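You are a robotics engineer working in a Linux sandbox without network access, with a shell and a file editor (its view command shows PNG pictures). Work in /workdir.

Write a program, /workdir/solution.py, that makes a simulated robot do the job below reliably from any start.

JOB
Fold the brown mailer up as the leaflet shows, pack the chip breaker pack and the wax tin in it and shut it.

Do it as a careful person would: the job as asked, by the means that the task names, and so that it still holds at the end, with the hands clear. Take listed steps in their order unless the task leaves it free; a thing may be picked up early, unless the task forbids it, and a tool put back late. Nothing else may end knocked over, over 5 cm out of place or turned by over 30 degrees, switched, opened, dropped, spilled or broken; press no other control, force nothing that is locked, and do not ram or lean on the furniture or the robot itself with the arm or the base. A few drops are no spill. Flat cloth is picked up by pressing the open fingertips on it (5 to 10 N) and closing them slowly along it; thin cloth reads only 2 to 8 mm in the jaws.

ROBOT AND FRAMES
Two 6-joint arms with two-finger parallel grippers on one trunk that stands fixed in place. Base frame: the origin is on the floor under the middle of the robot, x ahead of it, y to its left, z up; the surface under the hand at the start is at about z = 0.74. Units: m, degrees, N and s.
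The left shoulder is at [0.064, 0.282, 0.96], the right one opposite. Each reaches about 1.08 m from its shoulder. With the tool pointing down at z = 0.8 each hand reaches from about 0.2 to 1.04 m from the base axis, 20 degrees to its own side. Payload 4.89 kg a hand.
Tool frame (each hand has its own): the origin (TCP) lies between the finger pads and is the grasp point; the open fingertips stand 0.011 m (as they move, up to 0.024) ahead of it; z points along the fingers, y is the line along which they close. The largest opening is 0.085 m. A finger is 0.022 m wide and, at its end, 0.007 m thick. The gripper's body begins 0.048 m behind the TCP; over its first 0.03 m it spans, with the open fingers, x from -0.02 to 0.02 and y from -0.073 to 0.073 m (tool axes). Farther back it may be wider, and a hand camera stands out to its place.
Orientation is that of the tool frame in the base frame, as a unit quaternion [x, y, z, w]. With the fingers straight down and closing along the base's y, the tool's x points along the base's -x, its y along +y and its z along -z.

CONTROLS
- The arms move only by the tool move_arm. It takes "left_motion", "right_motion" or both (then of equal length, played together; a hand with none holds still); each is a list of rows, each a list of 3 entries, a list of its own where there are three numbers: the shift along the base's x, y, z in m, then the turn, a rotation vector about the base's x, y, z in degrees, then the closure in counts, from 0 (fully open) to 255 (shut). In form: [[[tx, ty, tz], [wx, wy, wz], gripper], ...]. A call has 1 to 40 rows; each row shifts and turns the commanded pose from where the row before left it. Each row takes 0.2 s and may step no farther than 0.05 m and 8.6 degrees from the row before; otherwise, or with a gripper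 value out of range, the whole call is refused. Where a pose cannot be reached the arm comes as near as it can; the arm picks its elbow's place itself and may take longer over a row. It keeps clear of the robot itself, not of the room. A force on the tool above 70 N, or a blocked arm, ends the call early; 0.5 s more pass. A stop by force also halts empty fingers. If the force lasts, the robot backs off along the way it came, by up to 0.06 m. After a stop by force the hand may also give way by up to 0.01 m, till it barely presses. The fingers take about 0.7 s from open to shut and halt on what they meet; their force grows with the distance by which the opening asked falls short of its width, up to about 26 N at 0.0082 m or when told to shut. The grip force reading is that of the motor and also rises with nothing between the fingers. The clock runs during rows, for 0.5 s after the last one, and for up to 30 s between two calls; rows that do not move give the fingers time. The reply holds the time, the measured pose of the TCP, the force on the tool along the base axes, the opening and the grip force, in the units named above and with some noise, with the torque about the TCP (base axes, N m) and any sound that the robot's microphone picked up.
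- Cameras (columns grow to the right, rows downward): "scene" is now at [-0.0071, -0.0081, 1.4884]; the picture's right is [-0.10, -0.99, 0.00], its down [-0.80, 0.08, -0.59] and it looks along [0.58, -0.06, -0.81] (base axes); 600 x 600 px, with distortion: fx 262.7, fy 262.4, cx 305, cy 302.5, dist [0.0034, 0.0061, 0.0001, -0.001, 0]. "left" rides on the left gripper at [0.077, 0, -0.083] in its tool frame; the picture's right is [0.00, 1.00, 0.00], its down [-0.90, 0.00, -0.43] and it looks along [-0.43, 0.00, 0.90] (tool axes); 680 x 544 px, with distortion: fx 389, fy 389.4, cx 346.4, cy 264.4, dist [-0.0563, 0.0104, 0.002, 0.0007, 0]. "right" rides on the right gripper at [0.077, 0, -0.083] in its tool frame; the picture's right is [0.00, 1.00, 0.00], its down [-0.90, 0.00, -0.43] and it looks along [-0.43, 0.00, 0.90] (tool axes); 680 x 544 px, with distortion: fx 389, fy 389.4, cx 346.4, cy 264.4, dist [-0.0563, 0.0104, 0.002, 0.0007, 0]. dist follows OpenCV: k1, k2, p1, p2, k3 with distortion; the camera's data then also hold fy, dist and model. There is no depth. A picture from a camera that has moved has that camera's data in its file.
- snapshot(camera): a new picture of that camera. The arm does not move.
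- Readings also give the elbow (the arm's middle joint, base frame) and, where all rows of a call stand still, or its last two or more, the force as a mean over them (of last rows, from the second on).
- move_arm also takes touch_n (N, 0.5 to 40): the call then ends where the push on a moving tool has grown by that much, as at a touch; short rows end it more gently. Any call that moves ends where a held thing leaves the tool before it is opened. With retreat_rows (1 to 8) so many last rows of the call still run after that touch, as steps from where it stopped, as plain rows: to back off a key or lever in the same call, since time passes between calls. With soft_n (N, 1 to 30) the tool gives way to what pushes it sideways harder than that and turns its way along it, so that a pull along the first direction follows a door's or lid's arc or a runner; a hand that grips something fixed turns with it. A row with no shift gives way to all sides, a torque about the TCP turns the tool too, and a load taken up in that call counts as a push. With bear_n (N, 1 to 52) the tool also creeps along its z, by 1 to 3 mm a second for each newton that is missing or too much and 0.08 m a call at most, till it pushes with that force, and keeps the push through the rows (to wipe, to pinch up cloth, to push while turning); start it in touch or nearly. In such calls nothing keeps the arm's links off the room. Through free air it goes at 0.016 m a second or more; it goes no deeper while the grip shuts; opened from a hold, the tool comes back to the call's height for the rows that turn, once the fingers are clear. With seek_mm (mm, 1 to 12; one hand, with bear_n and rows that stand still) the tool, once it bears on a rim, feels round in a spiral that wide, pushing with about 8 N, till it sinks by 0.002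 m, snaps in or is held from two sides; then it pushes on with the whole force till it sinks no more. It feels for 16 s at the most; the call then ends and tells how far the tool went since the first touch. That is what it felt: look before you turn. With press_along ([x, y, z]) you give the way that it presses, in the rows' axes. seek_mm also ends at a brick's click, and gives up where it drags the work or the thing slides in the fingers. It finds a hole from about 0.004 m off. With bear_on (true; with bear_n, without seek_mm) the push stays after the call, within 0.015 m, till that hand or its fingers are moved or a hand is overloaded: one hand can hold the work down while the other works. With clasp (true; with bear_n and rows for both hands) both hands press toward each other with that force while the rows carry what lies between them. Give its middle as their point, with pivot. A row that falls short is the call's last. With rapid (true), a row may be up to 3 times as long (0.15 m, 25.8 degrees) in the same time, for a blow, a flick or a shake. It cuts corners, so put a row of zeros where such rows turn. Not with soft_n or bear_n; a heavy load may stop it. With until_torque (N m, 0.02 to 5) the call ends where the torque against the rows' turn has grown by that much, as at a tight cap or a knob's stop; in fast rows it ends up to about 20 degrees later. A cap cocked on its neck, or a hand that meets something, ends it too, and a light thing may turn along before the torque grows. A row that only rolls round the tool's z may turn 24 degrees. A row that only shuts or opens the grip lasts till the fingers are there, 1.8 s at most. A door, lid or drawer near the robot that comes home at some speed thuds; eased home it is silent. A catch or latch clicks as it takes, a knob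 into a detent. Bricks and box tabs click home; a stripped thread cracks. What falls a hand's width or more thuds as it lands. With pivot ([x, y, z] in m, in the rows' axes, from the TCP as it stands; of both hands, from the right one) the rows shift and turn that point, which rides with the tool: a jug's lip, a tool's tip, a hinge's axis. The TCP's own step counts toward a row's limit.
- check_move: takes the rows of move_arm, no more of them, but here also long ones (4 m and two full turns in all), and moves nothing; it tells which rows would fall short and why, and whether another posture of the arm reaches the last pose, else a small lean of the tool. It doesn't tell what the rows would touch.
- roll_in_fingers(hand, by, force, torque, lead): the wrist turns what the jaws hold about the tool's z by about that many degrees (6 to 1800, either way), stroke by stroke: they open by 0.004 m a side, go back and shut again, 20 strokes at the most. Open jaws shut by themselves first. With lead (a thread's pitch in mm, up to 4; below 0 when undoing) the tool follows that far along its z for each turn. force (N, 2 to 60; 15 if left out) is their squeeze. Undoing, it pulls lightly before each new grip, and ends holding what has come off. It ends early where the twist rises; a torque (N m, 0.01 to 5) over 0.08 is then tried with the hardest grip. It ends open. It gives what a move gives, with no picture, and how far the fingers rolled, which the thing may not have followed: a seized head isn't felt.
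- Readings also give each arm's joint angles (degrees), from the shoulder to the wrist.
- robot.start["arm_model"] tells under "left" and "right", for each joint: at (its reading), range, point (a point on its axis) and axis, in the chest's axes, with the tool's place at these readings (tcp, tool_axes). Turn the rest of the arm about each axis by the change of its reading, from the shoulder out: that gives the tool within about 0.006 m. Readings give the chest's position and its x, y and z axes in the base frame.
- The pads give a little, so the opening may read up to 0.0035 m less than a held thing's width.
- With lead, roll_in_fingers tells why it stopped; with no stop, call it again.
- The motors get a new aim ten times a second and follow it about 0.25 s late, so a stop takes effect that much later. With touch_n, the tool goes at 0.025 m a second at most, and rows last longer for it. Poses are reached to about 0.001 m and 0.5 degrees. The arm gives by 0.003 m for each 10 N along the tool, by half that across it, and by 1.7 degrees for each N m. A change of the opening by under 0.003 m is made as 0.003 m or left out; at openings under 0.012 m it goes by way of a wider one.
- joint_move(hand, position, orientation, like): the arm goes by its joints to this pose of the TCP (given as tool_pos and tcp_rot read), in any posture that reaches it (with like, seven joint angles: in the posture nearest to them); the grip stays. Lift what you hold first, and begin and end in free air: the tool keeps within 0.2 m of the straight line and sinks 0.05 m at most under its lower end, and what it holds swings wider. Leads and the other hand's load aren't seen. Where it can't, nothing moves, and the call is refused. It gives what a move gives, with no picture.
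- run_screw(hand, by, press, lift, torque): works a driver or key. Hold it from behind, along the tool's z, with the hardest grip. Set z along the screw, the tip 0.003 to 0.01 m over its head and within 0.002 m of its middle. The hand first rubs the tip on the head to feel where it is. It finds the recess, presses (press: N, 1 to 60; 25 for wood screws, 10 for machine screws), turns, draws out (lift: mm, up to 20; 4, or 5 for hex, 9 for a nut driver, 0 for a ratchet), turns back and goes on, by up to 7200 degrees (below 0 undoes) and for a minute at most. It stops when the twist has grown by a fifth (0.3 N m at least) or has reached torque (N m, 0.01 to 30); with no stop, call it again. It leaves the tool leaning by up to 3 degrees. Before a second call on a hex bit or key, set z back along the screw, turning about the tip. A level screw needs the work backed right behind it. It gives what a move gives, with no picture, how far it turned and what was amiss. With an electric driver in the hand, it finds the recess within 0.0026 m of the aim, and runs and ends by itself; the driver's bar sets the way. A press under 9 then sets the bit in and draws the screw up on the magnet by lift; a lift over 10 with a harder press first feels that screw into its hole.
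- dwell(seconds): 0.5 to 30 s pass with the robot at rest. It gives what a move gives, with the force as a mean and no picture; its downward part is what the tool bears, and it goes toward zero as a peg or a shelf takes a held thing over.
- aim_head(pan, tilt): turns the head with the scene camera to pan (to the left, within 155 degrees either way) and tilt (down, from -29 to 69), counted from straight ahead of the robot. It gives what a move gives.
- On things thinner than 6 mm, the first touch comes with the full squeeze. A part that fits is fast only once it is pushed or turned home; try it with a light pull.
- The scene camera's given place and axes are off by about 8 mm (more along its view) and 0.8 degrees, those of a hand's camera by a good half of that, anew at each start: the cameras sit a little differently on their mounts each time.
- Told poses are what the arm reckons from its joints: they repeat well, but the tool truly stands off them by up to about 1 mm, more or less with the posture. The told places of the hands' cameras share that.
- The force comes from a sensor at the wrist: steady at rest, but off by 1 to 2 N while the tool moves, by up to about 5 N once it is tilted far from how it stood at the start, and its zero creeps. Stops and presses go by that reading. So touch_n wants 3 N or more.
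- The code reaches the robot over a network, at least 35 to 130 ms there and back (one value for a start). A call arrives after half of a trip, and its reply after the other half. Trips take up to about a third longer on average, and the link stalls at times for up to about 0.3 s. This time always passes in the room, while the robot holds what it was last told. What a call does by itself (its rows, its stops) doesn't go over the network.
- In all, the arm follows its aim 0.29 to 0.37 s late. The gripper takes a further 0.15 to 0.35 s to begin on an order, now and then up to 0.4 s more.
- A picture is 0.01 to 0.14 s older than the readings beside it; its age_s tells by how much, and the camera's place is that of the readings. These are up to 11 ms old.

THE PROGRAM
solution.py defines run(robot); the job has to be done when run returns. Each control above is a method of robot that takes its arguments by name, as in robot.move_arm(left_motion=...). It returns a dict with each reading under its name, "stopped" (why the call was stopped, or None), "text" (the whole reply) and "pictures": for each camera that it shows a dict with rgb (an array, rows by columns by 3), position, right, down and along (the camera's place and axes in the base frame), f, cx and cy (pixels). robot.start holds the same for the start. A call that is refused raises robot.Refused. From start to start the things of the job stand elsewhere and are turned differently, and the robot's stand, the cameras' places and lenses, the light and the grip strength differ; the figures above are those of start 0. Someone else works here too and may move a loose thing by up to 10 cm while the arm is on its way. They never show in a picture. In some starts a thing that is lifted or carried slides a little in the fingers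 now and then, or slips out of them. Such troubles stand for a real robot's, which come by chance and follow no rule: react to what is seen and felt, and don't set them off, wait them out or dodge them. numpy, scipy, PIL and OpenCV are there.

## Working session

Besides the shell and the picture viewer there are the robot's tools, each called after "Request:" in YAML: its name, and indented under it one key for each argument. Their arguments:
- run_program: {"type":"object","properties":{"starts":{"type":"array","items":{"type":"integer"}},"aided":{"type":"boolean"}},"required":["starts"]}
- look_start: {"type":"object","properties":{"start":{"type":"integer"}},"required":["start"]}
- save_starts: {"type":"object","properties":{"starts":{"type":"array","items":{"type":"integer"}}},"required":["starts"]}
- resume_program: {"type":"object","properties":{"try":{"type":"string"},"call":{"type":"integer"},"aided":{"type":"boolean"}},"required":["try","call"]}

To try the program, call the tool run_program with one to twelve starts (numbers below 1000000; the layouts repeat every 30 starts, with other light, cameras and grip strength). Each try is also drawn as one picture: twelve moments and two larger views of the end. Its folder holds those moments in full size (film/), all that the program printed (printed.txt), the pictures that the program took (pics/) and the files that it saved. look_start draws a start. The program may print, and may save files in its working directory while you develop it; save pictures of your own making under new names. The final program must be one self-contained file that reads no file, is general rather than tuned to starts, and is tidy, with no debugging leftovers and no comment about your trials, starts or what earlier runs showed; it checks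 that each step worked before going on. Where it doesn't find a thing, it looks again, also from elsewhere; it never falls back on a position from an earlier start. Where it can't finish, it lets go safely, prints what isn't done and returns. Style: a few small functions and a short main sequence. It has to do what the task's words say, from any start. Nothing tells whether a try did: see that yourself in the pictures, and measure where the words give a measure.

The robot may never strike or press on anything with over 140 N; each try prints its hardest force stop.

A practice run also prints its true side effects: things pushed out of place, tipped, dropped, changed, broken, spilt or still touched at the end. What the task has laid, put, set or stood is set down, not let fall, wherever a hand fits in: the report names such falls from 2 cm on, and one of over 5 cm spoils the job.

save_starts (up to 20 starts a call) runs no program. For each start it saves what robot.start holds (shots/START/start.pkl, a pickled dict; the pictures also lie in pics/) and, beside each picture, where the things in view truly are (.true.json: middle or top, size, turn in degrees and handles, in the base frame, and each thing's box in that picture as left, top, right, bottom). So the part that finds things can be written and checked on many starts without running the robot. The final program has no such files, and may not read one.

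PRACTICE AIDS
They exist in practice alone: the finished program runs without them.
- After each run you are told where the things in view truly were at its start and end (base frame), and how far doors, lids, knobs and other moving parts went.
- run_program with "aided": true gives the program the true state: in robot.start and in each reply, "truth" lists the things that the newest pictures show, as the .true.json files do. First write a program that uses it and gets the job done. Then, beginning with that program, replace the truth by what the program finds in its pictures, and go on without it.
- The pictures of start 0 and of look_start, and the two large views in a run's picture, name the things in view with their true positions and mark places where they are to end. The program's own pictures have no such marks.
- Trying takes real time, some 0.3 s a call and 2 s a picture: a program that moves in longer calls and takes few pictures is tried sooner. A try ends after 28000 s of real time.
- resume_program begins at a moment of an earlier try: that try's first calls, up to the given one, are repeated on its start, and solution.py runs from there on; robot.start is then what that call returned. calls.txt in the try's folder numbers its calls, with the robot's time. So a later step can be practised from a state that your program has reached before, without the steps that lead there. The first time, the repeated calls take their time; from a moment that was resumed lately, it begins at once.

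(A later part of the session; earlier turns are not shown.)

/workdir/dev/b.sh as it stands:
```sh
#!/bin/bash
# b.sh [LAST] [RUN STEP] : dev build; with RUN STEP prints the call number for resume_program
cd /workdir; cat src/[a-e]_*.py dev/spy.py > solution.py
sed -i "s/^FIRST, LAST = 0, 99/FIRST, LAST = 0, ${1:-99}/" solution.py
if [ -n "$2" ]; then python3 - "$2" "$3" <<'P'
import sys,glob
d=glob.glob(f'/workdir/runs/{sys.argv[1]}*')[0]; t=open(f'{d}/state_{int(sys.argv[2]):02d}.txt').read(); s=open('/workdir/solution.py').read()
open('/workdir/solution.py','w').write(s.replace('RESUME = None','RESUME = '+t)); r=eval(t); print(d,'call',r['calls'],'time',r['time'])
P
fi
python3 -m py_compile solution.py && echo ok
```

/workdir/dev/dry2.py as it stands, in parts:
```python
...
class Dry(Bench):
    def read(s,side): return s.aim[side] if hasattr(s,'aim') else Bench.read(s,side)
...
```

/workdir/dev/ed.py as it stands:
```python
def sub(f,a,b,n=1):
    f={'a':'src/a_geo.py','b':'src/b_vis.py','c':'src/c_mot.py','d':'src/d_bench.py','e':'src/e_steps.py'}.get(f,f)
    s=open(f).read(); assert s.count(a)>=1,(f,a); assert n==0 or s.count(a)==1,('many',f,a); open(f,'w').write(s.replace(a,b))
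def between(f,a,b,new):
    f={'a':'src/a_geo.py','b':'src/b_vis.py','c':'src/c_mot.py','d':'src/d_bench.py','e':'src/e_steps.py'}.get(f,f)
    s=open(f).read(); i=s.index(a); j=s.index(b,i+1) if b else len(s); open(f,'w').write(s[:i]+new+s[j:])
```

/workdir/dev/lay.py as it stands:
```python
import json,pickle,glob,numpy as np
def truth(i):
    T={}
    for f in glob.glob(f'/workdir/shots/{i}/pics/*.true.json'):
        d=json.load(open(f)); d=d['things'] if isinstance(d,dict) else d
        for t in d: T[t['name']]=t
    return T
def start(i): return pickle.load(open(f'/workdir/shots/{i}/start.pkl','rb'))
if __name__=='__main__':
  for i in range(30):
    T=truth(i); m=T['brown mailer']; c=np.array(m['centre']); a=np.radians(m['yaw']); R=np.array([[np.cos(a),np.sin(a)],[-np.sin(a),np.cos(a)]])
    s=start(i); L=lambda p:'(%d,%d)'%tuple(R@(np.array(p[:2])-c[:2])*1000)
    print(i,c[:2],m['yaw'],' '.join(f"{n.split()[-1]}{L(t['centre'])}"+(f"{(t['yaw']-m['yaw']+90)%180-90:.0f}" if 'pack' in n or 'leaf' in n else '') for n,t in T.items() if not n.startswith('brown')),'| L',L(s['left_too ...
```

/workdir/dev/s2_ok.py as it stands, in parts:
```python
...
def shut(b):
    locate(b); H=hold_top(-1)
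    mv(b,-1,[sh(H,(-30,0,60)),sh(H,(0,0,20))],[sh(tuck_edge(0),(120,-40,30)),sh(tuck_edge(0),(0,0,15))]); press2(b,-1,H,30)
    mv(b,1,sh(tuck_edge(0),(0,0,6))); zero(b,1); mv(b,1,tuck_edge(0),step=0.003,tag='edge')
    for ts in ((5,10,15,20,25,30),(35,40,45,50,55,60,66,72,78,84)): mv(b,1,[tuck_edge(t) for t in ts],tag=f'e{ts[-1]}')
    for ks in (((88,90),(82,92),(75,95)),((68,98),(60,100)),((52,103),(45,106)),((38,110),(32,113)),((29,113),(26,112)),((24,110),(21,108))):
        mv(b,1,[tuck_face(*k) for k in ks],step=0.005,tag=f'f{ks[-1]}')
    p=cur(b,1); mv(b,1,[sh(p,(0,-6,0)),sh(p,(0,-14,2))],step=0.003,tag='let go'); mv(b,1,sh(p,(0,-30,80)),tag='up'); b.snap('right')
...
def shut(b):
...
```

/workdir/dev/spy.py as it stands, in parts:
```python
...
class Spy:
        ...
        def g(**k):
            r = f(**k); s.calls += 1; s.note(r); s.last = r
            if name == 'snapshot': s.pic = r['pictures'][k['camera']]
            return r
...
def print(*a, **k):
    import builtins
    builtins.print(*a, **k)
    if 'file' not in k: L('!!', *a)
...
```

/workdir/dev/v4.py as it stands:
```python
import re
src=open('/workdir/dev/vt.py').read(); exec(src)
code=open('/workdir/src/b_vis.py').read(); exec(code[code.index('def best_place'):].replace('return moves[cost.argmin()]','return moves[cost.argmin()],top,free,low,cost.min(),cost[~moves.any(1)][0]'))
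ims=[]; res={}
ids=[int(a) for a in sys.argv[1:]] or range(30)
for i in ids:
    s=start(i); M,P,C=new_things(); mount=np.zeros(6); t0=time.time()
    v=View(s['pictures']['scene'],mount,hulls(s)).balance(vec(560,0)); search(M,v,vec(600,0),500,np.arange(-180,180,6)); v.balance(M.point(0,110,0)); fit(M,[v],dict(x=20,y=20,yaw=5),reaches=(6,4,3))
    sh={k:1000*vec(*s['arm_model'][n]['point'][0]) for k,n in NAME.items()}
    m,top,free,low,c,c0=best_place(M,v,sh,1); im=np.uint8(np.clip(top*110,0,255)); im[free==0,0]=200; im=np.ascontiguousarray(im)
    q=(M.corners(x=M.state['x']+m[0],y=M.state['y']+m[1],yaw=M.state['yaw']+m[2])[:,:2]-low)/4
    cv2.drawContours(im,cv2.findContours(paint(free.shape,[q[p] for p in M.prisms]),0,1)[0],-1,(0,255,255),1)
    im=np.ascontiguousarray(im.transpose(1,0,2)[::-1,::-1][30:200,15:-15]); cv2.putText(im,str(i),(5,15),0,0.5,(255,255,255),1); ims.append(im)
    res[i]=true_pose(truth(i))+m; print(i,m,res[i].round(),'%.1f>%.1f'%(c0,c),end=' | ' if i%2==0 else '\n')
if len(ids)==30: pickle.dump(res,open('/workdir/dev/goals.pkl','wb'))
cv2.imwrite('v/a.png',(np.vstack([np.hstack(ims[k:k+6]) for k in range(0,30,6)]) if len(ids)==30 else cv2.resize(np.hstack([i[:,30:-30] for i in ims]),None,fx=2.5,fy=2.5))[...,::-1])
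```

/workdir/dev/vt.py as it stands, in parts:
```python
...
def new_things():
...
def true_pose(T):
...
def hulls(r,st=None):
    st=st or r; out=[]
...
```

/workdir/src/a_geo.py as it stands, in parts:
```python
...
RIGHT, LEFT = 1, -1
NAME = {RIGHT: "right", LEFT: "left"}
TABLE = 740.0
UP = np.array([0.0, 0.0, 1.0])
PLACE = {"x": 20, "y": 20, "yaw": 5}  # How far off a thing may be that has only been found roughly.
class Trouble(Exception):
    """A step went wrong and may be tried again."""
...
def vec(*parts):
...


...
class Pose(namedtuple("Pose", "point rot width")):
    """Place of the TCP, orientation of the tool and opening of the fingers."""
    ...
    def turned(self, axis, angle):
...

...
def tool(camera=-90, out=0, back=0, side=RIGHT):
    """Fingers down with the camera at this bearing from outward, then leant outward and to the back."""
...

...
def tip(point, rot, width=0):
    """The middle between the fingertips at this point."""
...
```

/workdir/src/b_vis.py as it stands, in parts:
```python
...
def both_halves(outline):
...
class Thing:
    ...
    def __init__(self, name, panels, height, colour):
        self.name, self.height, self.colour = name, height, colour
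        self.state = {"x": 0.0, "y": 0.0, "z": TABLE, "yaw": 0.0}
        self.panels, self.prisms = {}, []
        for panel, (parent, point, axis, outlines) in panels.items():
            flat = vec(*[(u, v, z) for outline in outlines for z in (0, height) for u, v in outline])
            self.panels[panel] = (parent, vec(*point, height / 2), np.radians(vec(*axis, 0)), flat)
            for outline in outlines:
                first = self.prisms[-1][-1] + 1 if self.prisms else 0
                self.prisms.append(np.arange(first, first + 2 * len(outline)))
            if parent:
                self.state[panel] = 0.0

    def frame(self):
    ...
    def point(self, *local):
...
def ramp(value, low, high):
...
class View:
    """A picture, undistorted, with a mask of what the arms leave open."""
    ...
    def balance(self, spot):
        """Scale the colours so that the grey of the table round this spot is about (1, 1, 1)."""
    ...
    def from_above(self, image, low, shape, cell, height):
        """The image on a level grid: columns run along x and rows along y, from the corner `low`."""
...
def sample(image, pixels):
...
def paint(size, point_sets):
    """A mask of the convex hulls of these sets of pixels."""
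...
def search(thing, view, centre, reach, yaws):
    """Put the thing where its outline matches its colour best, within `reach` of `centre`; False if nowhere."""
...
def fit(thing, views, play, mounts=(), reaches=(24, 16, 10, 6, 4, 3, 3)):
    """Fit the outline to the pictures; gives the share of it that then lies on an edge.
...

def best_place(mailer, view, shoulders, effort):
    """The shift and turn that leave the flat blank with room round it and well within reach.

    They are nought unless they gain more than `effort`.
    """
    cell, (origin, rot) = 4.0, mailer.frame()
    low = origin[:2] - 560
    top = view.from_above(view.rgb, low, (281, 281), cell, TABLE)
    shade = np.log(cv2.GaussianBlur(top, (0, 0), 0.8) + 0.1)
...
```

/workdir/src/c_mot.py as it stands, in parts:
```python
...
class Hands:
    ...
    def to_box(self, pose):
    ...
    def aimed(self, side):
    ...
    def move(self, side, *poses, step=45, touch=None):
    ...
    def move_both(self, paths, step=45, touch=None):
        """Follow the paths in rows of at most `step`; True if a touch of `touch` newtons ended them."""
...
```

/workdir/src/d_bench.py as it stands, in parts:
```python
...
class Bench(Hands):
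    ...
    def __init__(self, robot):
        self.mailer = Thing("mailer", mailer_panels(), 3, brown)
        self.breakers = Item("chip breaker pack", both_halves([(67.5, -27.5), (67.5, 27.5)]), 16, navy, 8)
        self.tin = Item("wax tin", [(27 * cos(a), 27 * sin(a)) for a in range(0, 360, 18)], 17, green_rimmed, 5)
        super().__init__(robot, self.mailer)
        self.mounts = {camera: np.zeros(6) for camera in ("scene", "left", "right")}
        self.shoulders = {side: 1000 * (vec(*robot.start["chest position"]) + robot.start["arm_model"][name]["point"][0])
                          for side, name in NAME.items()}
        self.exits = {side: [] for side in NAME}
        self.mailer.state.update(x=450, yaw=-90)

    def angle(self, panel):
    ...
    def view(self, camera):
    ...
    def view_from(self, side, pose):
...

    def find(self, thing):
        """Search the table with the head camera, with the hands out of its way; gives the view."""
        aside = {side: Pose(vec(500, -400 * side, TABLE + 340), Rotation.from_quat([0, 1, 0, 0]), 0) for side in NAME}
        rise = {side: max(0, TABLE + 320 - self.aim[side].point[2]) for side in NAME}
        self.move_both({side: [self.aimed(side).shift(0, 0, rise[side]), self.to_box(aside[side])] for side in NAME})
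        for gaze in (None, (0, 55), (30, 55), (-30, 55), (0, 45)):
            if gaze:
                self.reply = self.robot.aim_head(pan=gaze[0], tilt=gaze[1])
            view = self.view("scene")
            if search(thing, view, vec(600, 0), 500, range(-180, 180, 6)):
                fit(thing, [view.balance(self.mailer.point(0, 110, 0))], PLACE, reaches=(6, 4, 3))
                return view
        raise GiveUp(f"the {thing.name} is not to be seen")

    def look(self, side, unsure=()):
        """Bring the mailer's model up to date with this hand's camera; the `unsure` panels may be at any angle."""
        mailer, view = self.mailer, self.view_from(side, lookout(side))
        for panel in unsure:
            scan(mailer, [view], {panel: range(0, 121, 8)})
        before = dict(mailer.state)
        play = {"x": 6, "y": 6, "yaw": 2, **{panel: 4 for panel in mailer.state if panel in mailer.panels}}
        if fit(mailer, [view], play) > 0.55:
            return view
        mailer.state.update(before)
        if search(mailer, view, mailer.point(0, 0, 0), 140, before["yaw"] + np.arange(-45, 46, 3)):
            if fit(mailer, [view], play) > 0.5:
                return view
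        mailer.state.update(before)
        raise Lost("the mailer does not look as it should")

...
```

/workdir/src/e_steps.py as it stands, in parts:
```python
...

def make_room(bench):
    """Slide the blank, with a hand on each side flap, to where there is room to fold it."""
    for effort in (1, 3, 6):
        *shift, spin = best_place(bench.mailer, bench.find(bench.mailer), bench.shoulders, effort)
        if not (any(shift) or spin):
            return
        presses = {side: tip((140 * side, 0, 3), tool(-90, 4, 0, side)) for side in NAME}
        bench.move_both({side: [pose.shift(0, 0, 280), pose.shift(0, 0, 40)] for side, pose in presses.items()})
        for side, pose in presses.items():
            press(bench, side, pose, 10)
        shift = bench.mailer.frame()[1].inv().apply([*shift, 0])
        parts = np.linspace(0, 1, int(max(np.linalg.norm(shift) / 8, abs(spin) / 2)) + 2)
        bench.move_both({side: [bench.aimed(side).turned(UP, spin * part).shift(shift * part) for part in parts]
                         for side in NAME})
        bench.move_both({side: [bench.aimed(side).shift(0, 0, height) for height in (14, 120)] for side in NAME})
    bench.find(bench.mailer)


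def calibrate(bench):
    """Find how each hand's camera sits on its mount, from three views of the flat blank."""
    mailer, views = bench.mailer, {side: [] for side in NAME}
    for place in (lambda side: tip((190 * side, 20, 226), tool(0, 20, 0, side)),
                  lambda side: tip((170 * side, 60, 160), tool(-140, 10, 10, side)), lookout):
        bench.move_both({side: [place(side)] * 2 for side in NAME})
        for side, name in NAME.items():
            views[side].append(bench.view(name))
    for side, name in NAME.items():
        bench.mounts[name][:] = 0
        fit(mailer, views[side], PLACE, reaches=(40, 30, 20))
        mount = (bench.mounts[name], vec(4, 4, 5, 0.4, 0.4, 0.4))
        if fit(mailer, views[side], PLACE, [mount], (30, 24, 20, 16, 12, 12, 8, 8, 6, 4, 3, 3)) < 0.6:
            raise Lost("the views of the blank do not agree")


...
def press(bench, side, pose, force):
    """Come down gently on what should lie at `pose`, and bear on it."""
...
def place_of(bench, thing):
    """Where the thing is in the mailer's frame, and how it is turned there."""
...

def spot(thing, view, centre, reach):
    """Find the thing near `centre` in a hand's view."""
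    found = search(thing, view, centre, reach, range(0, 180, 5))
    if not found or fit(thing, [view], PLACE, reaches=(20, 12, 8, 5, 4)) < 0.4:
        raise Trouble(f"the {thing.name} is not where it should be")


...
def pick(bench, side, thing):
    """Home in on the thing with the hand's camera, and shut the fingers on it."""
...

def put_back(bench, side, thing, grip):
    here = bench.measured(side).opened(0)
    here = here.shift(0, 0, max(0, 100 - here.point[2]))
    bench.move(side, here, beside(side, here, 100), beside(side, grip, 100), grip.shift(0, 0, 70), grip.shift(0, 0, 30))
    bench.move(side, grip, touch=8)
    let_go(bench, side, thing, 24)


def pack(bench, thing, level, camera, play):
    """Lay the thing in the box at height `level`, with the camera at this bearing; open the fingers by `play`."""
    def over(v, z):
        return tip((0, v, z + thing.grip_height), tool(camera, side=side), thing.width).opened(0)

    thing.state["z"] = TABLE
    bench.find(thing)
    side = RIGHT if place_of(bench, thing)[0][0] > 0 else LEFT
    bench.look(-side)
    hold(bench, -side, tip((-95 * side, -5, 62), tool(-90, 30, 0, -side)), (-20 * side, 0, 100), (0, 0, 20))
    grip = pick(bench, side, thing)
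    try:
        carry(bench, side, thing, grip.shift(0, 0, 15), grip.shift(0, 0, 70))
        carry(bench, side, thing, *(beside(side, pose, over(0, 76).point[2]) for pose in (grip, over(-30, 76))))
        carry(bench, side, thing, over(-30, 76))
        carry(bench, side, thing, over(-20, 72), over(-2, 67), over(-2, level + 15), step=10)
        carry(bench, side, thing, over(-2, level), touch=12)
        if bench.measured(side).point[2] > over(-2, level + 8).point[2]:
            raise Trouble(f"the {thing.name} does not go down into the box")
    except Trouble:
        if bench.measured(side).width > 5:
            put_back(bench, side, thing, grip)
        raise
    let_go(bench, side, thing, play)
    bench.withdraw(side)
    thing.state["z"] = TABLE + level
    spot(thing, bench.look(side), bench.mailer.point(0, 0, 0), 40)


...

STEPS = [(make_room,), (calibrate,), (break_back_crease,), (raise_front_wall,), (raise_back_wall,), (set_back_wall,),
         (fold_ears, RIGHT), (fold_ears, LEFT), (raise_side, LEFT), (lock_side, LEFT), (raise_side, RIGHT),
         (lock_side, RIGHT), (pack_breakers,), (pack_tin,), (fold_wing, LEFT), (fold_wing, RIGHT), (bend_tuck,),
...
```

```bash
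cd /workdir; python3 - <<'E'
exec(open('dev/ed.py').read())
between('b','def best_place(',None,'''
# ---------------------------------------------------------------- where to work

Needs = namedtuple("Needs", "spots wrists")
Needs.__doc__ = """Points (u, v) of the mailer with the room wanted round each and what it costs to lack it,
and for each hand the points over which its wrist comes nearest to the shoulder or farthest from it."""


def spots(half, room, cost):
    return [(u, v, room, cost) for u, v in both_halves(half)]


FRONT_EDGE = [(30, -130), (60, -112), (120, -109), (145, -95), (221, -48), (240, 0)]
LID_EDGE = [(145, 65), (145, 95), (115, 125), (136, 158), (136, 193), (105, 205), (82, 235), (77, 265), (25, 270)]
FOR_END_WALLS = Needs(spots(FRONT_EDGE, 12, 1.5) + spots([(221, 48), (185, 50)] + LID_EDGE, 18, 8) + [(112, 225, 60, 3)],
                      {LEFT: [(-287, 16), (-117, 260)], RIGHT: [(138, 35), (2, -96), (117, 260)]})
FOR_SIDE_WALLS = Needs(spots([(95, -54), (160, -54), (221, -48), (245, 0), (221, 48), (160, 54)], 25, 4)
                       + spots([(136, 70), (90, 130), (0, 130)], 65, 4),
                       {side: [(321 * side, 27), (181 * side, -62)] for side in NAME})


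def survey(mailer, view):
    """From a view of the flat blank: a function that gives the width of bare table round points (x, y)."""
    cell, low = 4.0, mailer.point(0, 0, 0)[:2] - 560
    top = view.from_above(view.rgb, low, (281, 281), cell, TABLE)
    shade = np.log(cv2.GaussianBlur(top, (0, 0), 0.8) + 0.1)
    slope = np.hypot(cv2.Sobel(shade, -1, 1, 0), cv2.Sobel(shade, -1, 0, 1)).max(2) / 8
    corners = (mailer.corners()[:, :2] - low) / cell
    blank = cv2.dilate(paint(slope.shape, [corners[prism] for prism in mailer.prisms]), np.ones((7, 7)))
    _, areas = cv2.connectedComponents(np.uint8(slope < 0.03) & ~blank, connectivity=4)
    near = vec(*(mailer.point(u, v, 0) for u, v in both_halves([(170, 80), (165, 130), (160, 190), (115, 240)])))
    columns, rows = np.int32((near[:, :2] - low) / cell).T
    table = np.isin(areas, [area for area in areas[rows, columns] if area and (areas == area).sum() > 400])
    free = cv2.morphologyEx(np.uint8(table) | blank, cv2.MORPH_CLOSE, np.ones((3, 3)))
    room = cv2.distanceTransform(free, cv2.DIST_L2, 5) * cell
    return lambda points: sample(room, (points - low) / cell)


def best_move(mailer, room, shoulders, needs, effort):
    """The shift (x, y) and turn that meet the needs best; nought unless they gain more than `effort`."""
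    moves = vec(*itertools.product(range(-120, 121, 10), range(-120, 121, 10), range(-45, 46, 3)))
    x, y, yaw = (mailer.state[key] for key in PLACE)

    def placed(points, part=1.0):
        plane = (points[:, 0] + 1j * points[:, 1]) * np.exp(1j * np.radians(yaw + part * moves[:, 2:]))
        return np.dstack([plane.real, plane.imag]) + ((x, y) + part * moves[:, :2])[:, None]

    def cramped(points, part=1.0):
        return (1 - ramp(room(placed(points, part)) / points[:, 2], 0, 1)) ** 2 @ points[:, 3]

    swept = vec(*[(u, v, 7, 8) for u, v, *_ in needs.spots if v > 0])
    cost = cramped(vec(*needs.spots)) + sum(cramped(swept, part) for part in (0.25, 0.5, 0.75))
    for side, wrists in needs.wrists.items():
        reach = np.linalg.norm(placed(vec(*wrists)) - shoulders[side][:2], axis=2)
        cost += (np.maximum(0, 370 - reach.min(1)) / 22) ** 3 + (np.maximum(0, reach.max(1) - 865) / 14) ** 2
    cost += (np.maximum(0, x + moves[:, 0] - 560) / 80) ** 2 + (((yaw + moves[:, 2] + 270) % 360 - 180) / 22) ** 2
    cost += ((moves / (150, 150, 90)) ** 2).sum(1) + effort * moves.any(1)
    return moves[cost.argmin()]
''')
between('e','def make_room(','def calibrate(','''def slide(bench, needs, effort):
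    """Slide the mailer, with a hand on each side flap, to where it is best worked on; False if it lies well."""
    mailer = bench.mailer
    x, y, spin = best_move(mailer, bench.room, bench.shoulders, needs, effort)
    if not (x or y or spin):
        return False
    presses = {side: tip((146 * side, -4, 3), tool(-90, 8, 0, side)) for side in NAME}
    bench.move_both({side: [pose.shift(50 * side, 0, 280), pose.shift(0, 0, 40)] for side, pose in presses.items()})
    for side, pose in presses.items():
        press(bench, side, pose, 10)
    shift = mailer.frame()[1].inv().apply([x, y, 0])
    parts = np.linspace(0, 1, int(max(np.linalg.norm(shift) / 8, abs(spin) / 2)) + 2)
    bench.move_both({side: [bench.aimed(side).turned(UP, spin * part).shift(shift * part) for part in parts]
                     for side in NAME})
    for key, by in zip(PLACE, (x, y, spin)):
        mailer.state[key] += by
    bench.move_both({side: [bench.aimed(side).shift(0, 0, 14), bench.aimed(side).shift(35 * side, 0, 150)]
                     for side in NAME})
    return True


def make_room(bench):
    for effort in (1.5, 3, 6):
        bench.room = survey(bench.mailer, bench.find(bench.mailer))
        if not slide(bench, FOR_END_WALLS, effort):
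            return
    bench.find(bench.mailer)


def make_room_at_sides(bench):
    """With the lid up, the mailer can go farther back, where the arms can work on its sides."""
    for effort in (1, 4):
        bench.look(RIGHT)
        if not slide(bench, FOR_SIDE_WALLS, effort):
            return
    bench.look(RIGHT)


''')
sub('e','''(set_back_wall,),
         (fold_ears''','''(set_back_wall,),
         (make_room_at_sides,), (fold_ears''')
sub('d','        self.exits = {','        self.room = None\n        self.exits = {')
open('dev/v4.py','w').write('''import re
exec(open('/workdir/dev/vt.py').read())
ims=[]; res={}; ids=[int(a) for a in sys.argv[1:]] or range(30)
for i in ids:
    s=start(i); M,P,C=new_things(); mount=np.zeros(6)
    v=View(s['pictures']['scene'],mount,hulls(s)).balance(vec(560,0)); search(M,v,vec(600,0),500,np.arange(-180,180,6)); v.balance(M.point(0,110,0)); fit(M,[v],dict(x=20,y=20,yaw=5),reaches=(6,4,3))
    sh={k:1000*vec(*s['arm_model'][n]['point'][0]) for k,n in NAME.items()}
    room=survey(M,v); low=M.point(0,0,0)[:2]-560; top=v.from_above(v.rgb,low,(281,281),4.,TABLE); free=room(np.dstack(np.meshgrid(np.arange(281),np.arange(281)))*4.+low)>0
    im=np.uint8(np.clip(top*110,0,255)); im[free==0,0]=200; im=np.ascontiguousarray(im); g=true_pose(truth(i)); G=[]; txt=''
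    for needs,e,col in ((FOR_END_WALLS,1.5,(0,255,255)),(FOR_SIDE_WALLS,1,(255,255,0))):
        m=best_move(M,room,sh,needs,e); g=g+m; G.append(g)
        for k,by in zip(PLACE,m): M.state[k]+=by
        q=(M.corners()[:,:2]-low)/4; cv2.drawContours(im,cv2.findContours(paint(free.shape,[q[p] for p in M.prisms]),0,1)[0],-1,col,1)
        M.state.update({'front wall':80,'back wall':80})
        d=[abs((u+1j*w)*np.exp(1j*np.radians(g[2]))+g[0]+1j*g[1]-(60-420j*k)) for k in NAME for u,w in needs.wrists[k]]
        txt+=f' {"" if m.any() else "="}{g[0]:.0f},{g[1]:.0f},{g[2]:.0f} e{160-.15*(min(d)-319):.0f}'
    im=np.ascontiguousarray(im.transpose(1,0,2)[::-1,::-1][30:200,15:-15]); cv2.putText(im,str(i),(5,15),0,0.5,(255,255,255),1); ims.append(im)
    res[i]=G; print(i,txt,end=' | ' if i%2==0 else '\\n')
if len(ids)==30: pickle.dump(res,open('/workdir/dev/goals.pkl','wb'))
cv2.imwrite('v/a.png',(np.vstack([np.hstack(ims[k:k+6]) for k in range(0,30,6)]) if len(ids)==30 else cv2.resize(np.hstack([i[:,30:-30] for i in ims]),None,fx=2.5,fy=2.5))[...,::-1])
''')
E
python3 dev/v4.py
```

```text
0  =551,-8,-103 e123 511,-18,-115 e155 | 1  412,-29,-85 e151 =412,-29,-85 e153
2  405,-4,-89 e151 =405,-4,-89 e152 | 3  =436,-90,-101 e144 456,-80,-92 e153
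4  =357,10,-108 e147 457,10,-78 e153 | 5  375,117,-92 e157 405,77,-98 e156
6  =466,53,-73 e155 =466,53,-73 e156 | 7  =371,-17,-100 e147 391,-17,-88 e155
8  493,-6,-90 e137 =493,-6,-90 e142 | 9  =559,63,-118 e121 619,33,-100 e126
10  572,-39,-89 e125 =572,-39,-89 e134 | 11  335,-61,-93 e153 425,-81,-81 e153
12  385,76,-93 e153 405,16,-90 e154 | 13  406,110,-93 e151 436,80,-93 e154
14  402,-97,-86 e148 442,-87,-89 e154 | 15  =400,-5,-88 e152 =400,-5,-88 e153
16  =367,21,-93 e154 397,-19,-87 e154 | 17  347,-25,-97 e152 397,5,-91 e153
18  364,88,-98 e154 414,78,-98 e155 | 19  459,3,-93 e141 =459,3,-93 e146
20  353,4,-99 e151 403,-6,-90 e153 | 21  =471,57,-78 e152 =471,57,-78 e152
22  459,-73,-89 e139 =459,-73,-89 e151 | 23  389,50,-90 e155 409,30,-90 e155
24  410,195,-90 e152 480,195,-93 e152 | 25  393,-30,-90 e150 =393,-30,-90 e157
26  =463,83,-86 e147 =463,83,-86 e153 | 27  587,2,-96 e120 =587,2,-96 e131
28  608,-101,-77 e126 588,-131,-95 e138 | 29  457,-38,-89 e142 =457,-38,-89 e149
```

View /workdir/v/a.png

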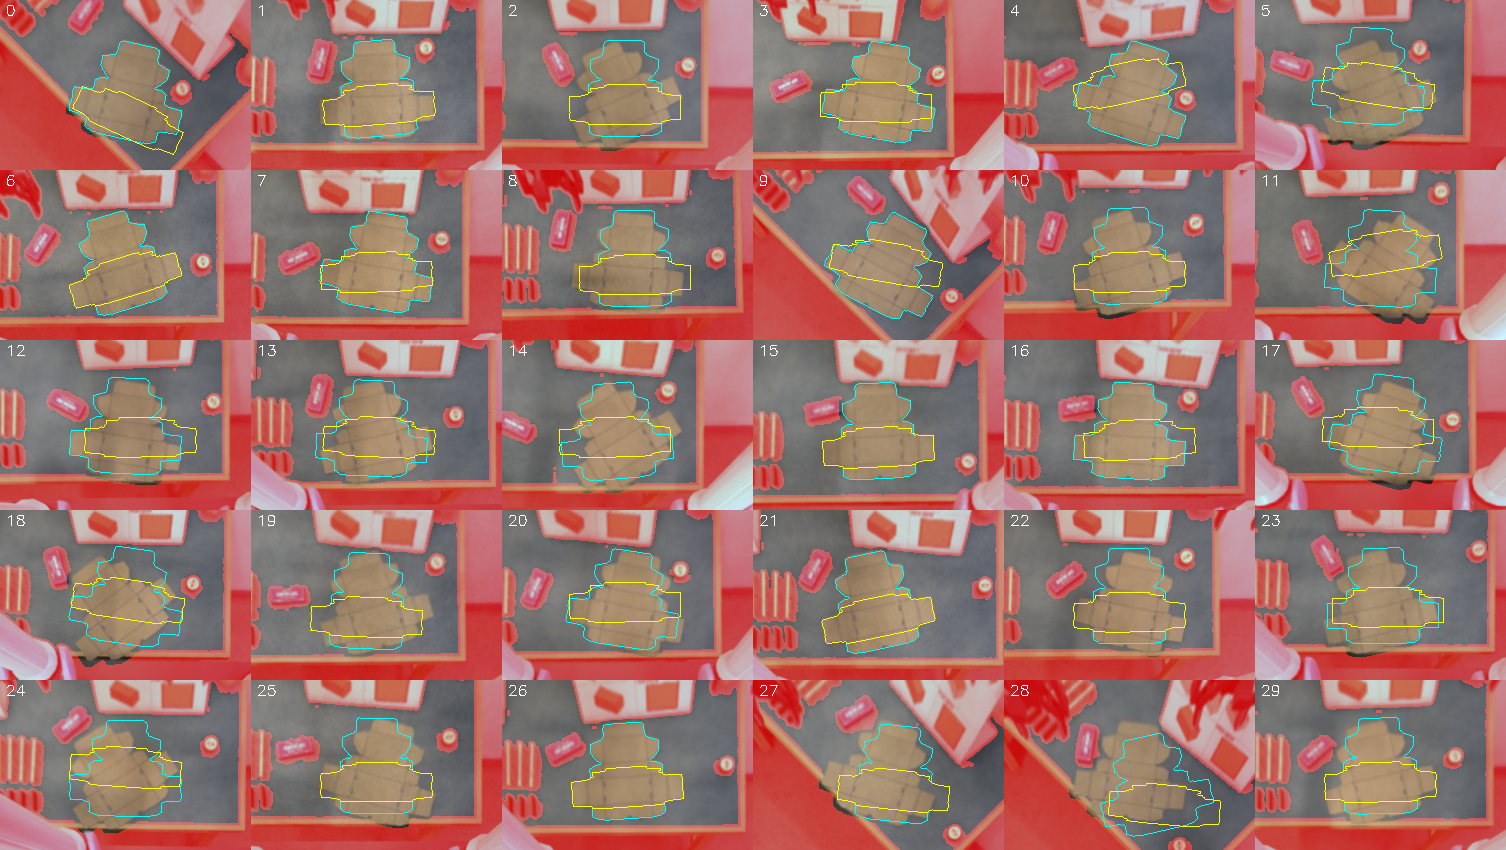

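```bash
cd /workdir; python3 - <<'E'
exec(open('dev/ed.py').read())
between('b','FOR_SIDE_WALLS =','def survey(','''FLAP_EDGE = [(95, -54), (160, -54), (190, -50), (221, -48), (221, 0), (221, 48), (190, 50), (160, 54), (128, 54)]
FOR_SIDE_WALLS = Needs(spots(FLAP_EDGE, 15, 6) + spots([(245, 0), (136, 70), (90, 130), (0, 140)], 50, 3),
                       {side: [(321 * side, 27), (181 * side, -62)] for side in NAME})


''')
sub('b','for part in (0.25, 0.5, 0.75))','for part in (0.2, 0.4, 0.6, 0.8))')
sub('b','swept = vec(*[(u, v, 7, 8) for u, v, *_ in needs.spots if v > 0])','swept = vec(*[(u, v, 7, 8) for u, v, wanted, _ in needs.spots if v > 0 and wanted < 20])')
sub('dev/v4.py',"    im=np.ascontiguousarray(im.transpose","""    T=truth(i); loc=lambda n:(complex(*T[n]['centre'][:2])*1000-complex(g[0],g[1]))*np.exp(-1j*np.radians(g[2])); p,t=loc('chip breaker pack'),loc('wax tin'); txt+=f" P{p.real:.0f},{p.imag:.0f},{(T['chip breaker pack']['yaw']-g[2]+90)%180-90:.0f} T{t.real:.0f},{t.imag:.0f}"
    im=np.ascontiguousarray(im.transpose""")
E
time python3 dev/v4.py; python3 -c "
import cv2; im=cv2.imread('/workdir/v/a.png'); c=lambda i:im[i//6*170:i//6*170+170,i%6*251:i%6*251+251]; import numpy as np
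cv2.imwrite('/workdir/v/a.png',np.vstack([np.hstack([c(i) for i in r]) for r in ((0,4,5,9),(11,18,20,28))]))"; cat dev/clear.py | head -60
```

```text
0  =551,-8,-103 e123 581,-8,-115 e144 P-300,254,81 T184,130 | 1  412,-29,-85 e151 =412,-29,-85 e153 P-212,200,72 T198,206
2  405,-4,-89 e151 =405,-4,-89 e152 P-265,177,-65 T250,158 | 3  =436,-90,-101 e144 446,-70,-89 e153 P-335,96,23 T255,117
4  =357,10,-108 e147 477,-50,-72 e151 P-328,140,11 T127,-129 | 5  375,117,-92 e157 405,77,-95 e157 P-350,48,-14 T145,158
6  =466,53,-73 e155 456,53,-91 e150 P-340,146,58 T303,77 | 7  =371,-17,-100 e147 391,-17,-88 e155 P-309,77,24 T260,125
8  493,-6,-90 e137 =493,-6,-90 e142 P-291,195,79 T329,71 | 9  =559,63,-118 e121 609,13,-97 e128 P-137,284,-37 T253,-95
10  572,-39,-89 e125 =572,-39,-89 e134 P-307,177,73 T259,183 | 11  335,-61,-93 e153 405,-71,-78 e155 P-278,135,-83 T271,206
12  385,76,-93 e153 415,36,-90 e154 P-269,127,-28 T305,129 | 13  406,110,-93 e151 446,100,-93 e154 P-227,157,79 T320,95
14  402,-97,-86 e148 442,-87,-89 e154 P-395,62,-27 T208,178 | 15  =400,-5,-88 e152 =400,-5,-88 e153 P-208,168,11 T349,-69
16  =367,21,-93 e154 407,-19,-87 e153 P-235,138,8 T201,148 | 17  347,-25,-97 e152 457,-5,-76 e154 P-269,146,-74 T269,-96
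18  364,88,-98 e154 404,58,-98 e155 P-324,102,-65 T226,110 | 19  459,3,-93 e141 =459,3,-93 e146 P-316,79,6 T264,228
20  353,4,-99 e151 403,-6,-90 e153 P-353,68,65 T217,127 | 21  =471,57,-78 e152 =471,57,-78 e152 P-205,238,48 T432,37
22  459,-73,-89 e139 =459,-73,-89 e151 P-261,148,36 T227,222 | 23  389,40,-90 e154 409,30,-90 e155 P-239,210,-59 T348,223
24  410,195,-90 e152 480,195,-93 e152 P-227,166,45 T334,119 | 25  393,-30,-90 e150 =393,-30,-90 e157 P-314,136,11 T275,175
26  =463,83,-86 e147 =463,83,-86 e153 P-238,178,24 T396,66 | 27  587,2,-96 e120 =587,2,-96 e131 P-182,291,39 T256,-140
28  608,-101,-77 e126 588,-111,-95 e137 P-313,218,87 T90,-153 | 29  457,-38,-89 e142 =457,-38,-89 e149 P-254,136,40 T294,98
"offline clearance: gripper point cloud vs panels, box frame, mm"
import numpy as np, cv2
from scipy.spatial import cKDTree
from scipy.spatial.transform import Rotation as Rot
A=np.array
def tipz(w): return 24-57.2+np.sqrt(57.5**2-(w/2-5.7)**2)
def box(x,y,z,d=3):
    g=np.stack(np.meshgrid(*[np.linspace(a,b,max(2,int(abs(b-a)/d)+1)) for a,b in (x,y,z)],indexing='ij'),-1)
    m=np.zeros(g.shape[:3],bool); m[[0,-1]]=m[:,[0,-1]]=m[:,:,[0,-1]]=True
    return g[m]
def link(a,b,r,hx):
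    a,b=A(a,float),A(b,float); P=[]
    for t in np.linspace(0,1,int(np.linalg.norm(b-a)/3)+2):
        for an in np.arange(0,6.28,0.52):
            for x in np.linspace(-hx,hx,9): P.append((x,*(a+t*(b-a)+r*A([np.cos(an),np.sin(an)]))))
    return A(P)
def cyl(r,z0,z1): return A([(q*np.cos(a),q*np.sin(a),z) for z in np.arange(z0,z1,-4) for a in np.arange(0,6.28,0.1) for q in ([r] if z!=z0 else np.arange(10,r+1,4))])
_c={}
def gripper(w):
    w=round(w/2)*2
    if w in _c: return _c[w]
    t=tipz(w); h=w/2; G={}
    drv=(np.interp(w,[0,60,85],[56,64,66]),np.interp(w,[0,60,85],[-63,-79,-87]))
    for s,n in ((1,'+'),(-1,'-')):
        m=A([1,s,1])
        G['pad'+n]=box((-11,11),(h,h+6.5),(t-37.5,t),2)*m
        G['back'+n]=box((-11,11),(h+6.5,h+12.5),(t-42,t-6),2)*m
        G['knuckle'+n]=np.vstack([link((h+8,t-44),(h+23,t-51),6.5,15),link((h+23,t-51),drv,6.5,15)])*m
        G['link'+n]=link((13.2,-77.5),(h+7.5,t-44),6,19.5)*m
    G['palm']=np.vstack([box((-15,15),(-25,25),(-75,-48)),box((-15,15),(-41,41),(-100,-70))])
    G['body']=cyl(38,-100,-200); G['wrist']=cyl(48,-200,-300)
    G['cam']=np.vstack([box((65,100),(-18,18),(-115,-83)),box((38,70),(-8,8),(-125,-105))]); G['box2']=box((-55,-30),(-18,18),(-122,-85))
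    _c[w]=G; return G
def mir(p): return [(-u,v) for u,v in p]
def sym(p): return p+mir(p)[::-1]
ear=[(95,56),(142,56),(145,59),(145,95),(120,109),(95,110.5)]
PAN={'base':(None,None,None,sym([(98.3,-54),(98.3,54)])),
 'front':('base',(0,-54),(-1,0),sym([(95,-54),(95,-112.5)])),'back':('base',(0,54),(1,0),sym([(95,54),(95,113)])),
 'lid':('back',(0,113),(1,0),sym([(87,113),(87,217.6)])),'tuck':('lid',(0,217.6),(1,0),sym([(82,217.6),(82,255),(77,265),(67,270)]))}
for s,n in ((1,'R'),(-1,'L')):
    f=(lambda p:p) if s>0 else mir
    PAN['fe'+n]=('front',(95*s,0),(0,-s),f([(u,-v) for u,v in ear])); PAN['be'+n]=('back',(95*s,0),(0,-s),f(ear))
    PAN['wing'+n]=('lid',(87*s,0),(0,-s),f([(87,115),(100,118),(112,126),(125,141),(136.5,158),(136.5,193),(87,211)]))
    PAN['out'+n]=('base',(98.3*s,0),(0,-s),f([(98.3,-54),(157.4,-55),(157.4,55),(98.3,54)]))
    PAN['top'+n]=('out'+n,(157.4*s,0),(0,-s),f([(157.4,-51),(164.1,-51),(164.1,51),(157.4,51)]))
    PAN['in'+n]=('top'+n,(164.1*s,0),(0,-s),f([(164.1,-51),(220.5,-48),(220.5,48),(164.1,51)]))
PTS={}
for n,(_,_,_,poly) in PAN.items():
    p=A(poly,np.float32); q=[(u,v) for u in np.arange(p[:,0].min(),p[:,0].max(),2.5) for v in np.arange(p[:,1].min(),p[:,1].max(),2.5) if cv2.pointPolygonTest(p,(float(u),float(v)),False)>=0]
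    for a,b in zip(p,np.roll(p,-1,0)): q+=[tuple(a+(b-a)*t) for t in np.linspace(0,1,int(np.linalg.norm(b-a)/2)+2)]
    PTS[n]=np.c_[A(q),np.full(len(q),1.5)]
def place(n,P,st):
    while PAN[n][0]:
        par,o,ax,_=PAN[n]; o=A([*o,1.5])
        P=Rot.from_rotvec(A([*ax,0.])*st.get(n,0),degrees=True).apply(P-o)+o; n=par
    return P
def cloud(pose):
    p,R,w=pose; return {k:R.apply(v)+p for k,v in gripper(w).items()}
def check(pose,st,other=None,lim=6,tag=''):
    G=cloud(pose); out={}
real	0m17.486s
user	0m22.998s
sys	0m0.689s
```

View /workdir/v/a.png

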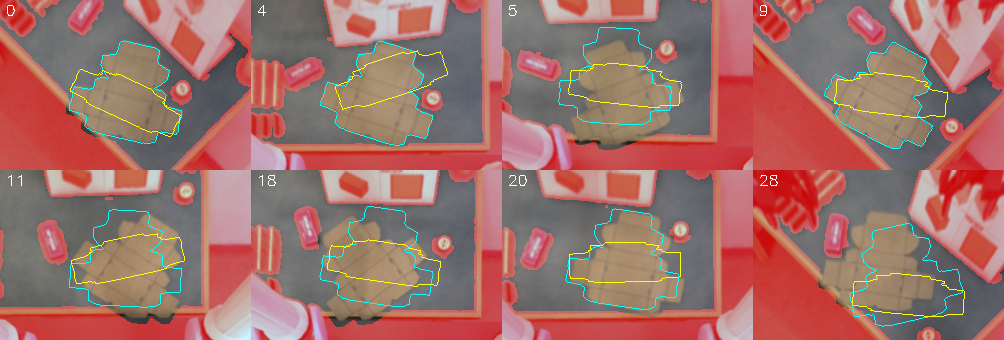

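```bash
cd /workdir; python3 - <<'E'
exec(open('dev/ed.py').read())
between('b','    def cramped(','    for side, wrists','''    def lack(points, part, wanted):
        return (1 - ramp(room(placed(points, part)) / wanted, 0, 1)) ** 2

    points = vec(*needs.spots)
    rim = points[(points[:, 1] > 0) & (points[:, 2] < 20)]
    shoved = np.maximum.accumulate([lack(rim, part, 6) for part in np.linspace(0.15, 1, 6)])
    cost = lack(points, 1, points[:, 2]) @ points[:, 3] + 6 * shoved.sum((0, 2))
''')
sub('b','def placed(points, part=1.0):','def placed(points, part):'); sub('b','placed(vec(*wrists))','placed(vec(*wrists), 1)')
E
python3 dev/v4.py; python3 -c "
import cv2; im=cv2.imread('/workdir/v/a.png'); c=lambda i:im[i//6*170:i//6*170+170,i%6*251:i%6*251+251]; import numpy as np
cv2.imwrite('/workdir/v/a.png',np.vstack([np.hstack([c(i) for i in r]) for r in ((0,4,5,9),(11,17,18,28))]))"; sed -n 60,100p dev/clear.py
```

```text
0  =551,-8,-103 e123 581,-8,-115 e144 P-300,254,81 T184,130 | 1  412,-29,-85 e151 =412,-29,-85 e153 P-212,200,72 T198,206
2  405,-4,-89 e151 =405,-4,-89 e152 P-265,177,-65 T250,158 | 3  =436,-90,-101 e144 446,-70,-89 e153 P-335,96,23 T255,117
4  =357,10,-108 e147 437,120,-141 e156 P-172,-99,80 T243,229 | 5  375,117,-92 e157 405,77,-95 e157 P-350,48,-14 T145,158
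6  =466,53,-73 e155 456,53,-91 e150 P-340,146,58 T303,77 | 7  =371,-17,-100 e147 391,-17,-88 e155 P-309,77,24 T260,125
8  493,-6,-90 e137 =493,-6,-90 e142 P-291,195,79 T329,71 | 9  =559,63,-118 e121 609,13,-97 e128 P-137,284,-37 T253,-95
10  572,-39,-89 e125 =572,-39,-89 e134 P-307,177,73 T259,183 | 11  335,-61,-93 e153 405,-71,-78 e155 P-278,135,-83 T271,206
12  385,76,-93 e153 415,36,-90 e154 P-269,127,-28 T305,129 | 13  406,110,-93 e151 446,100,-93 e154 P-227,157,79 T320,95
14  402,-97,-86 e148 442,-87,-89 e154 P-395,62,-27 T208,178 | 15  =400,-5,-88 e152 =400,-5,-88 e153 P-208,168,11 T349,-69
16  =367,21,-93 e154 407,-19,-87 e153 P-235,138,8 T201,148 | 17  347,-25,-97 e152 397,5,-91 e153 P-288,132,-59 T293,37
18  364,88,-98 e154 404,58,-98 e155 P-324,102,-65 T226,110 | 19  459,3,-93 e141 =459,3,-93 e146 P-316,79,6 T264,228
20  353,4,-99 e151 403,-6,-90 e153 P-353,68,65 T217,127 | 21  =471,57,-78 e152 =471,57,-78 e152 P-205,238,48 T432,37
22  459,-73,-89 e139 =459,-73,-89 e151 P-261,148,36 T227,222 | 23  389,50,-90 e155 409,30,-90 e155 P-239,210,-59 T348,223
24  410,195,-90 e152 480,195,-93 e152 P-227,166,45 T334,119 | 25  393,-30,-90 e150 =393,-30,-90 e157 P-314,136,11 T275,175
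26  =463,83,-86 e147 =463,83,-86 e153 P-238,178,24 T396,66 | 27  587,2,-96 e120 =587,2,-96 e131 P-182,291,39 T256,-140
28  608,-101,-77 e126 588,-111,-95 e137 P-313,218,87 T90,-153 | 29  457,-38,-89 e142 =457,-38,-89 e149 P-254,136,40 T294,98
    G=cloud(pose); out={}
    T={n:cKDTree(place(n,PTS[n],st)) for n in PAN}
    if other is not None:
        T['HAND']=cKDTree(np.vstack(list(cloud(other).values())))
    for k,P in G.items():
        for n,t in T.items():
            L=lim if n!='HAND' else 25
            d=t.query(P,distance_upper_bound=L+1.5)[0].min()-(1.5 if n!='HAND' else 0)
            if d<L: out[f'{k}/{n}']=d
        if P[:,2].min()<20 and k[:3] not in('pad','bac'): out[k+'/table']=P[:,2].min()
    print(tag,' '.join(f'{k}:{d:.0f}' for k,d in out.items()))
def draw(frames,fn,sc=1.3):
    rows=[]
    for poses,st in frames:
        ims=[]
        for (i,j,x0,y0) in ((0,2,260,290),(1,2,240,290),(0,1,260,170)):
            im=np.full((int(300*sc),int(520*sc),3),255,np.uint8)
            def put(P,c):
                x=((P[:,i]+x0)*sc).astype(int); y=((y0-P[:,j])*sc).astype(int); m=(x>=0)&(y>=0)&(x<im.shape[1])&(y<im.shape[0]); im[y[m],x[m]]=c
            for ps,c in zip(poses,((200,60,0),(0,140,0))): put(np.vstack(list(cloud(ps).values())),c)
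            for n in PAN: put(place(n,PTS[n],st),(0,80,220))
            ims.append(im)
        rows.append(np.hstack(ims))
    cv2.imwrite(fn,np.vstack(rows))
```

View /workdir/v/a.png

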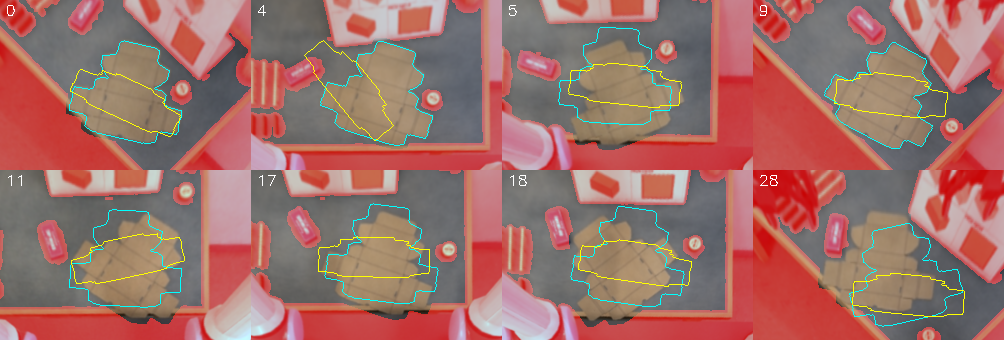

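```bash
cd /workdir; python3 - <<'E'
exec(open('dev/ed.py').read())
between('d','    def find(','    def look(','''    def outlooks(self):
        """Views of the table: by the head with the hands out of its way, then by the hands."""
        down = Rotation.from_quat([0, 1, 0, 0])
        self.move_both({side: [self.aimed(side).shift(0, 0, max(0, TABLE + 320 - self.aim[side].point[2])),
                               self.to_box(Pose(vec(500, -400 * side, TABLE + 340), down, 0))] for side in NAME})
        yield self.view("scene")
        self.reply = self.robot.aim_head(pan=0, tilt=55)
        yield self.view("scene")
        for side, x in itertools.product(NAME, (420, 640)):
            yield self.view_from(side, self.to_box(Pose(vec(x, -220 * side, TABLE + 350), down, 0)))
            if x > 500:
                self.move(side, self.to_box(Pose(vec(500, -400 * side, TABLE + 340), down, 0)))

    def find(self, thing):
        """Search the table for the thing; gives the view that shows it."""
        for view in self.outlooks():
            if search(thing, view, thing.point(0, 0, 0), 550, range(-180, 180, 6)):
                fit(thing, [view.balance(self.mailer.point(0, 110, 0))], PLACE, reaches=(6, 4, 3))
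                return view
        raise Trouble(f"the {thing.name} is not to be seen")

''')
sub('d','        self.mailer.state.update(x=450, yaw=-90)\n','')
sub('b','self.state = {"x": 0.0, "y": 0.0, "z": TABLE, "yaw": 0.0}','self.state = {"x": 500.0, "y": 0.0, "z": TABLE, "yaw": -90.0}')
sub('e','''def put_back(bench, side, thing, grip):
    here =''','''def put_down(bench, side, thing, grip):
    """Set the held thing on the table, with the hand at `grip`."""
    here =''')
sub('e','put_back(bench, side, thing, grip)\n        raise','put_down(bench, side, thing, grip)\n        raise')
sub('e','''    thing.state["z"] = TABLE
    bench.find(thing)
    side = RIGHT if place_of(bench, thing)[0][0] > 0 else LEFT
''','''    side = side_of(bench, thing)
''')
sub('e','''def spot(thing,''','''def side_of(bench, thing):
    thing.state["z"] = TABLE
    bench.find(thing)
    return RIGHT if place_of(bench, thing)[0][0] > 0 else LEFT


def spot(thing,''')
sub('e','''def pack(bench,''','''def clear_away(bench):
    """Set the tin and the pack farther off if they lie close behind a side flap."""
    def merit(place):
        there = bench.mailer.point(*place)[:2]
        reach = np.linalg.norm(there - bench.shoulders[side][:2])
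        return min(bench.room(there[None, None]).item(), 90) * (320 < reach < 850) - np.linalg.norm(place - point) / 10

    for thing in (bench.tin, bench.breakers):
        side = side_of(bench, thing)
        point, _ = place_of(bench, thing)
        if abs(point[0]) < 240 and point[1] < 120:
            place = max((vec(u * side, v, 0) for u in range(300, 381, 20) for v in range(-60, 241, 20)), key=merit)
            if merit(place) > 40:
                put_down(bench, side, thing, pick(bench, side, thing).shift(place - point))
                bench.room = survey(bench.mailer, bench.find(bench.mailer))


def pack(bench,''')
sub('e','(calibrate,), (break','(calibrate,), (clear_away,), (break')
E
grep -n "STEPS =" -A5 src/e_steps.py; dev/b.sh
```

```text
509:STEPS = [(make_room,), (calibrate,), (clear_away,), (break_back_crease,), (raise_front_wall,), (raise_back_wall,), (set_back_wall,),
510-         (make_room_at_sides,), (fold_ears, RIGHT), (fold_ears, LEFT), (raise_side, LEFT), (lock_side, LEFT), (raise_side, RIGHT),
511-         (lock_side, RIGHT), (pack_breakers,), (pack_tin,), (fold_wing, LEFT), (fold_wing, RIGHT), (bend_tuck,),
512-         (shut_lid,)]
513-
514-
ok
```

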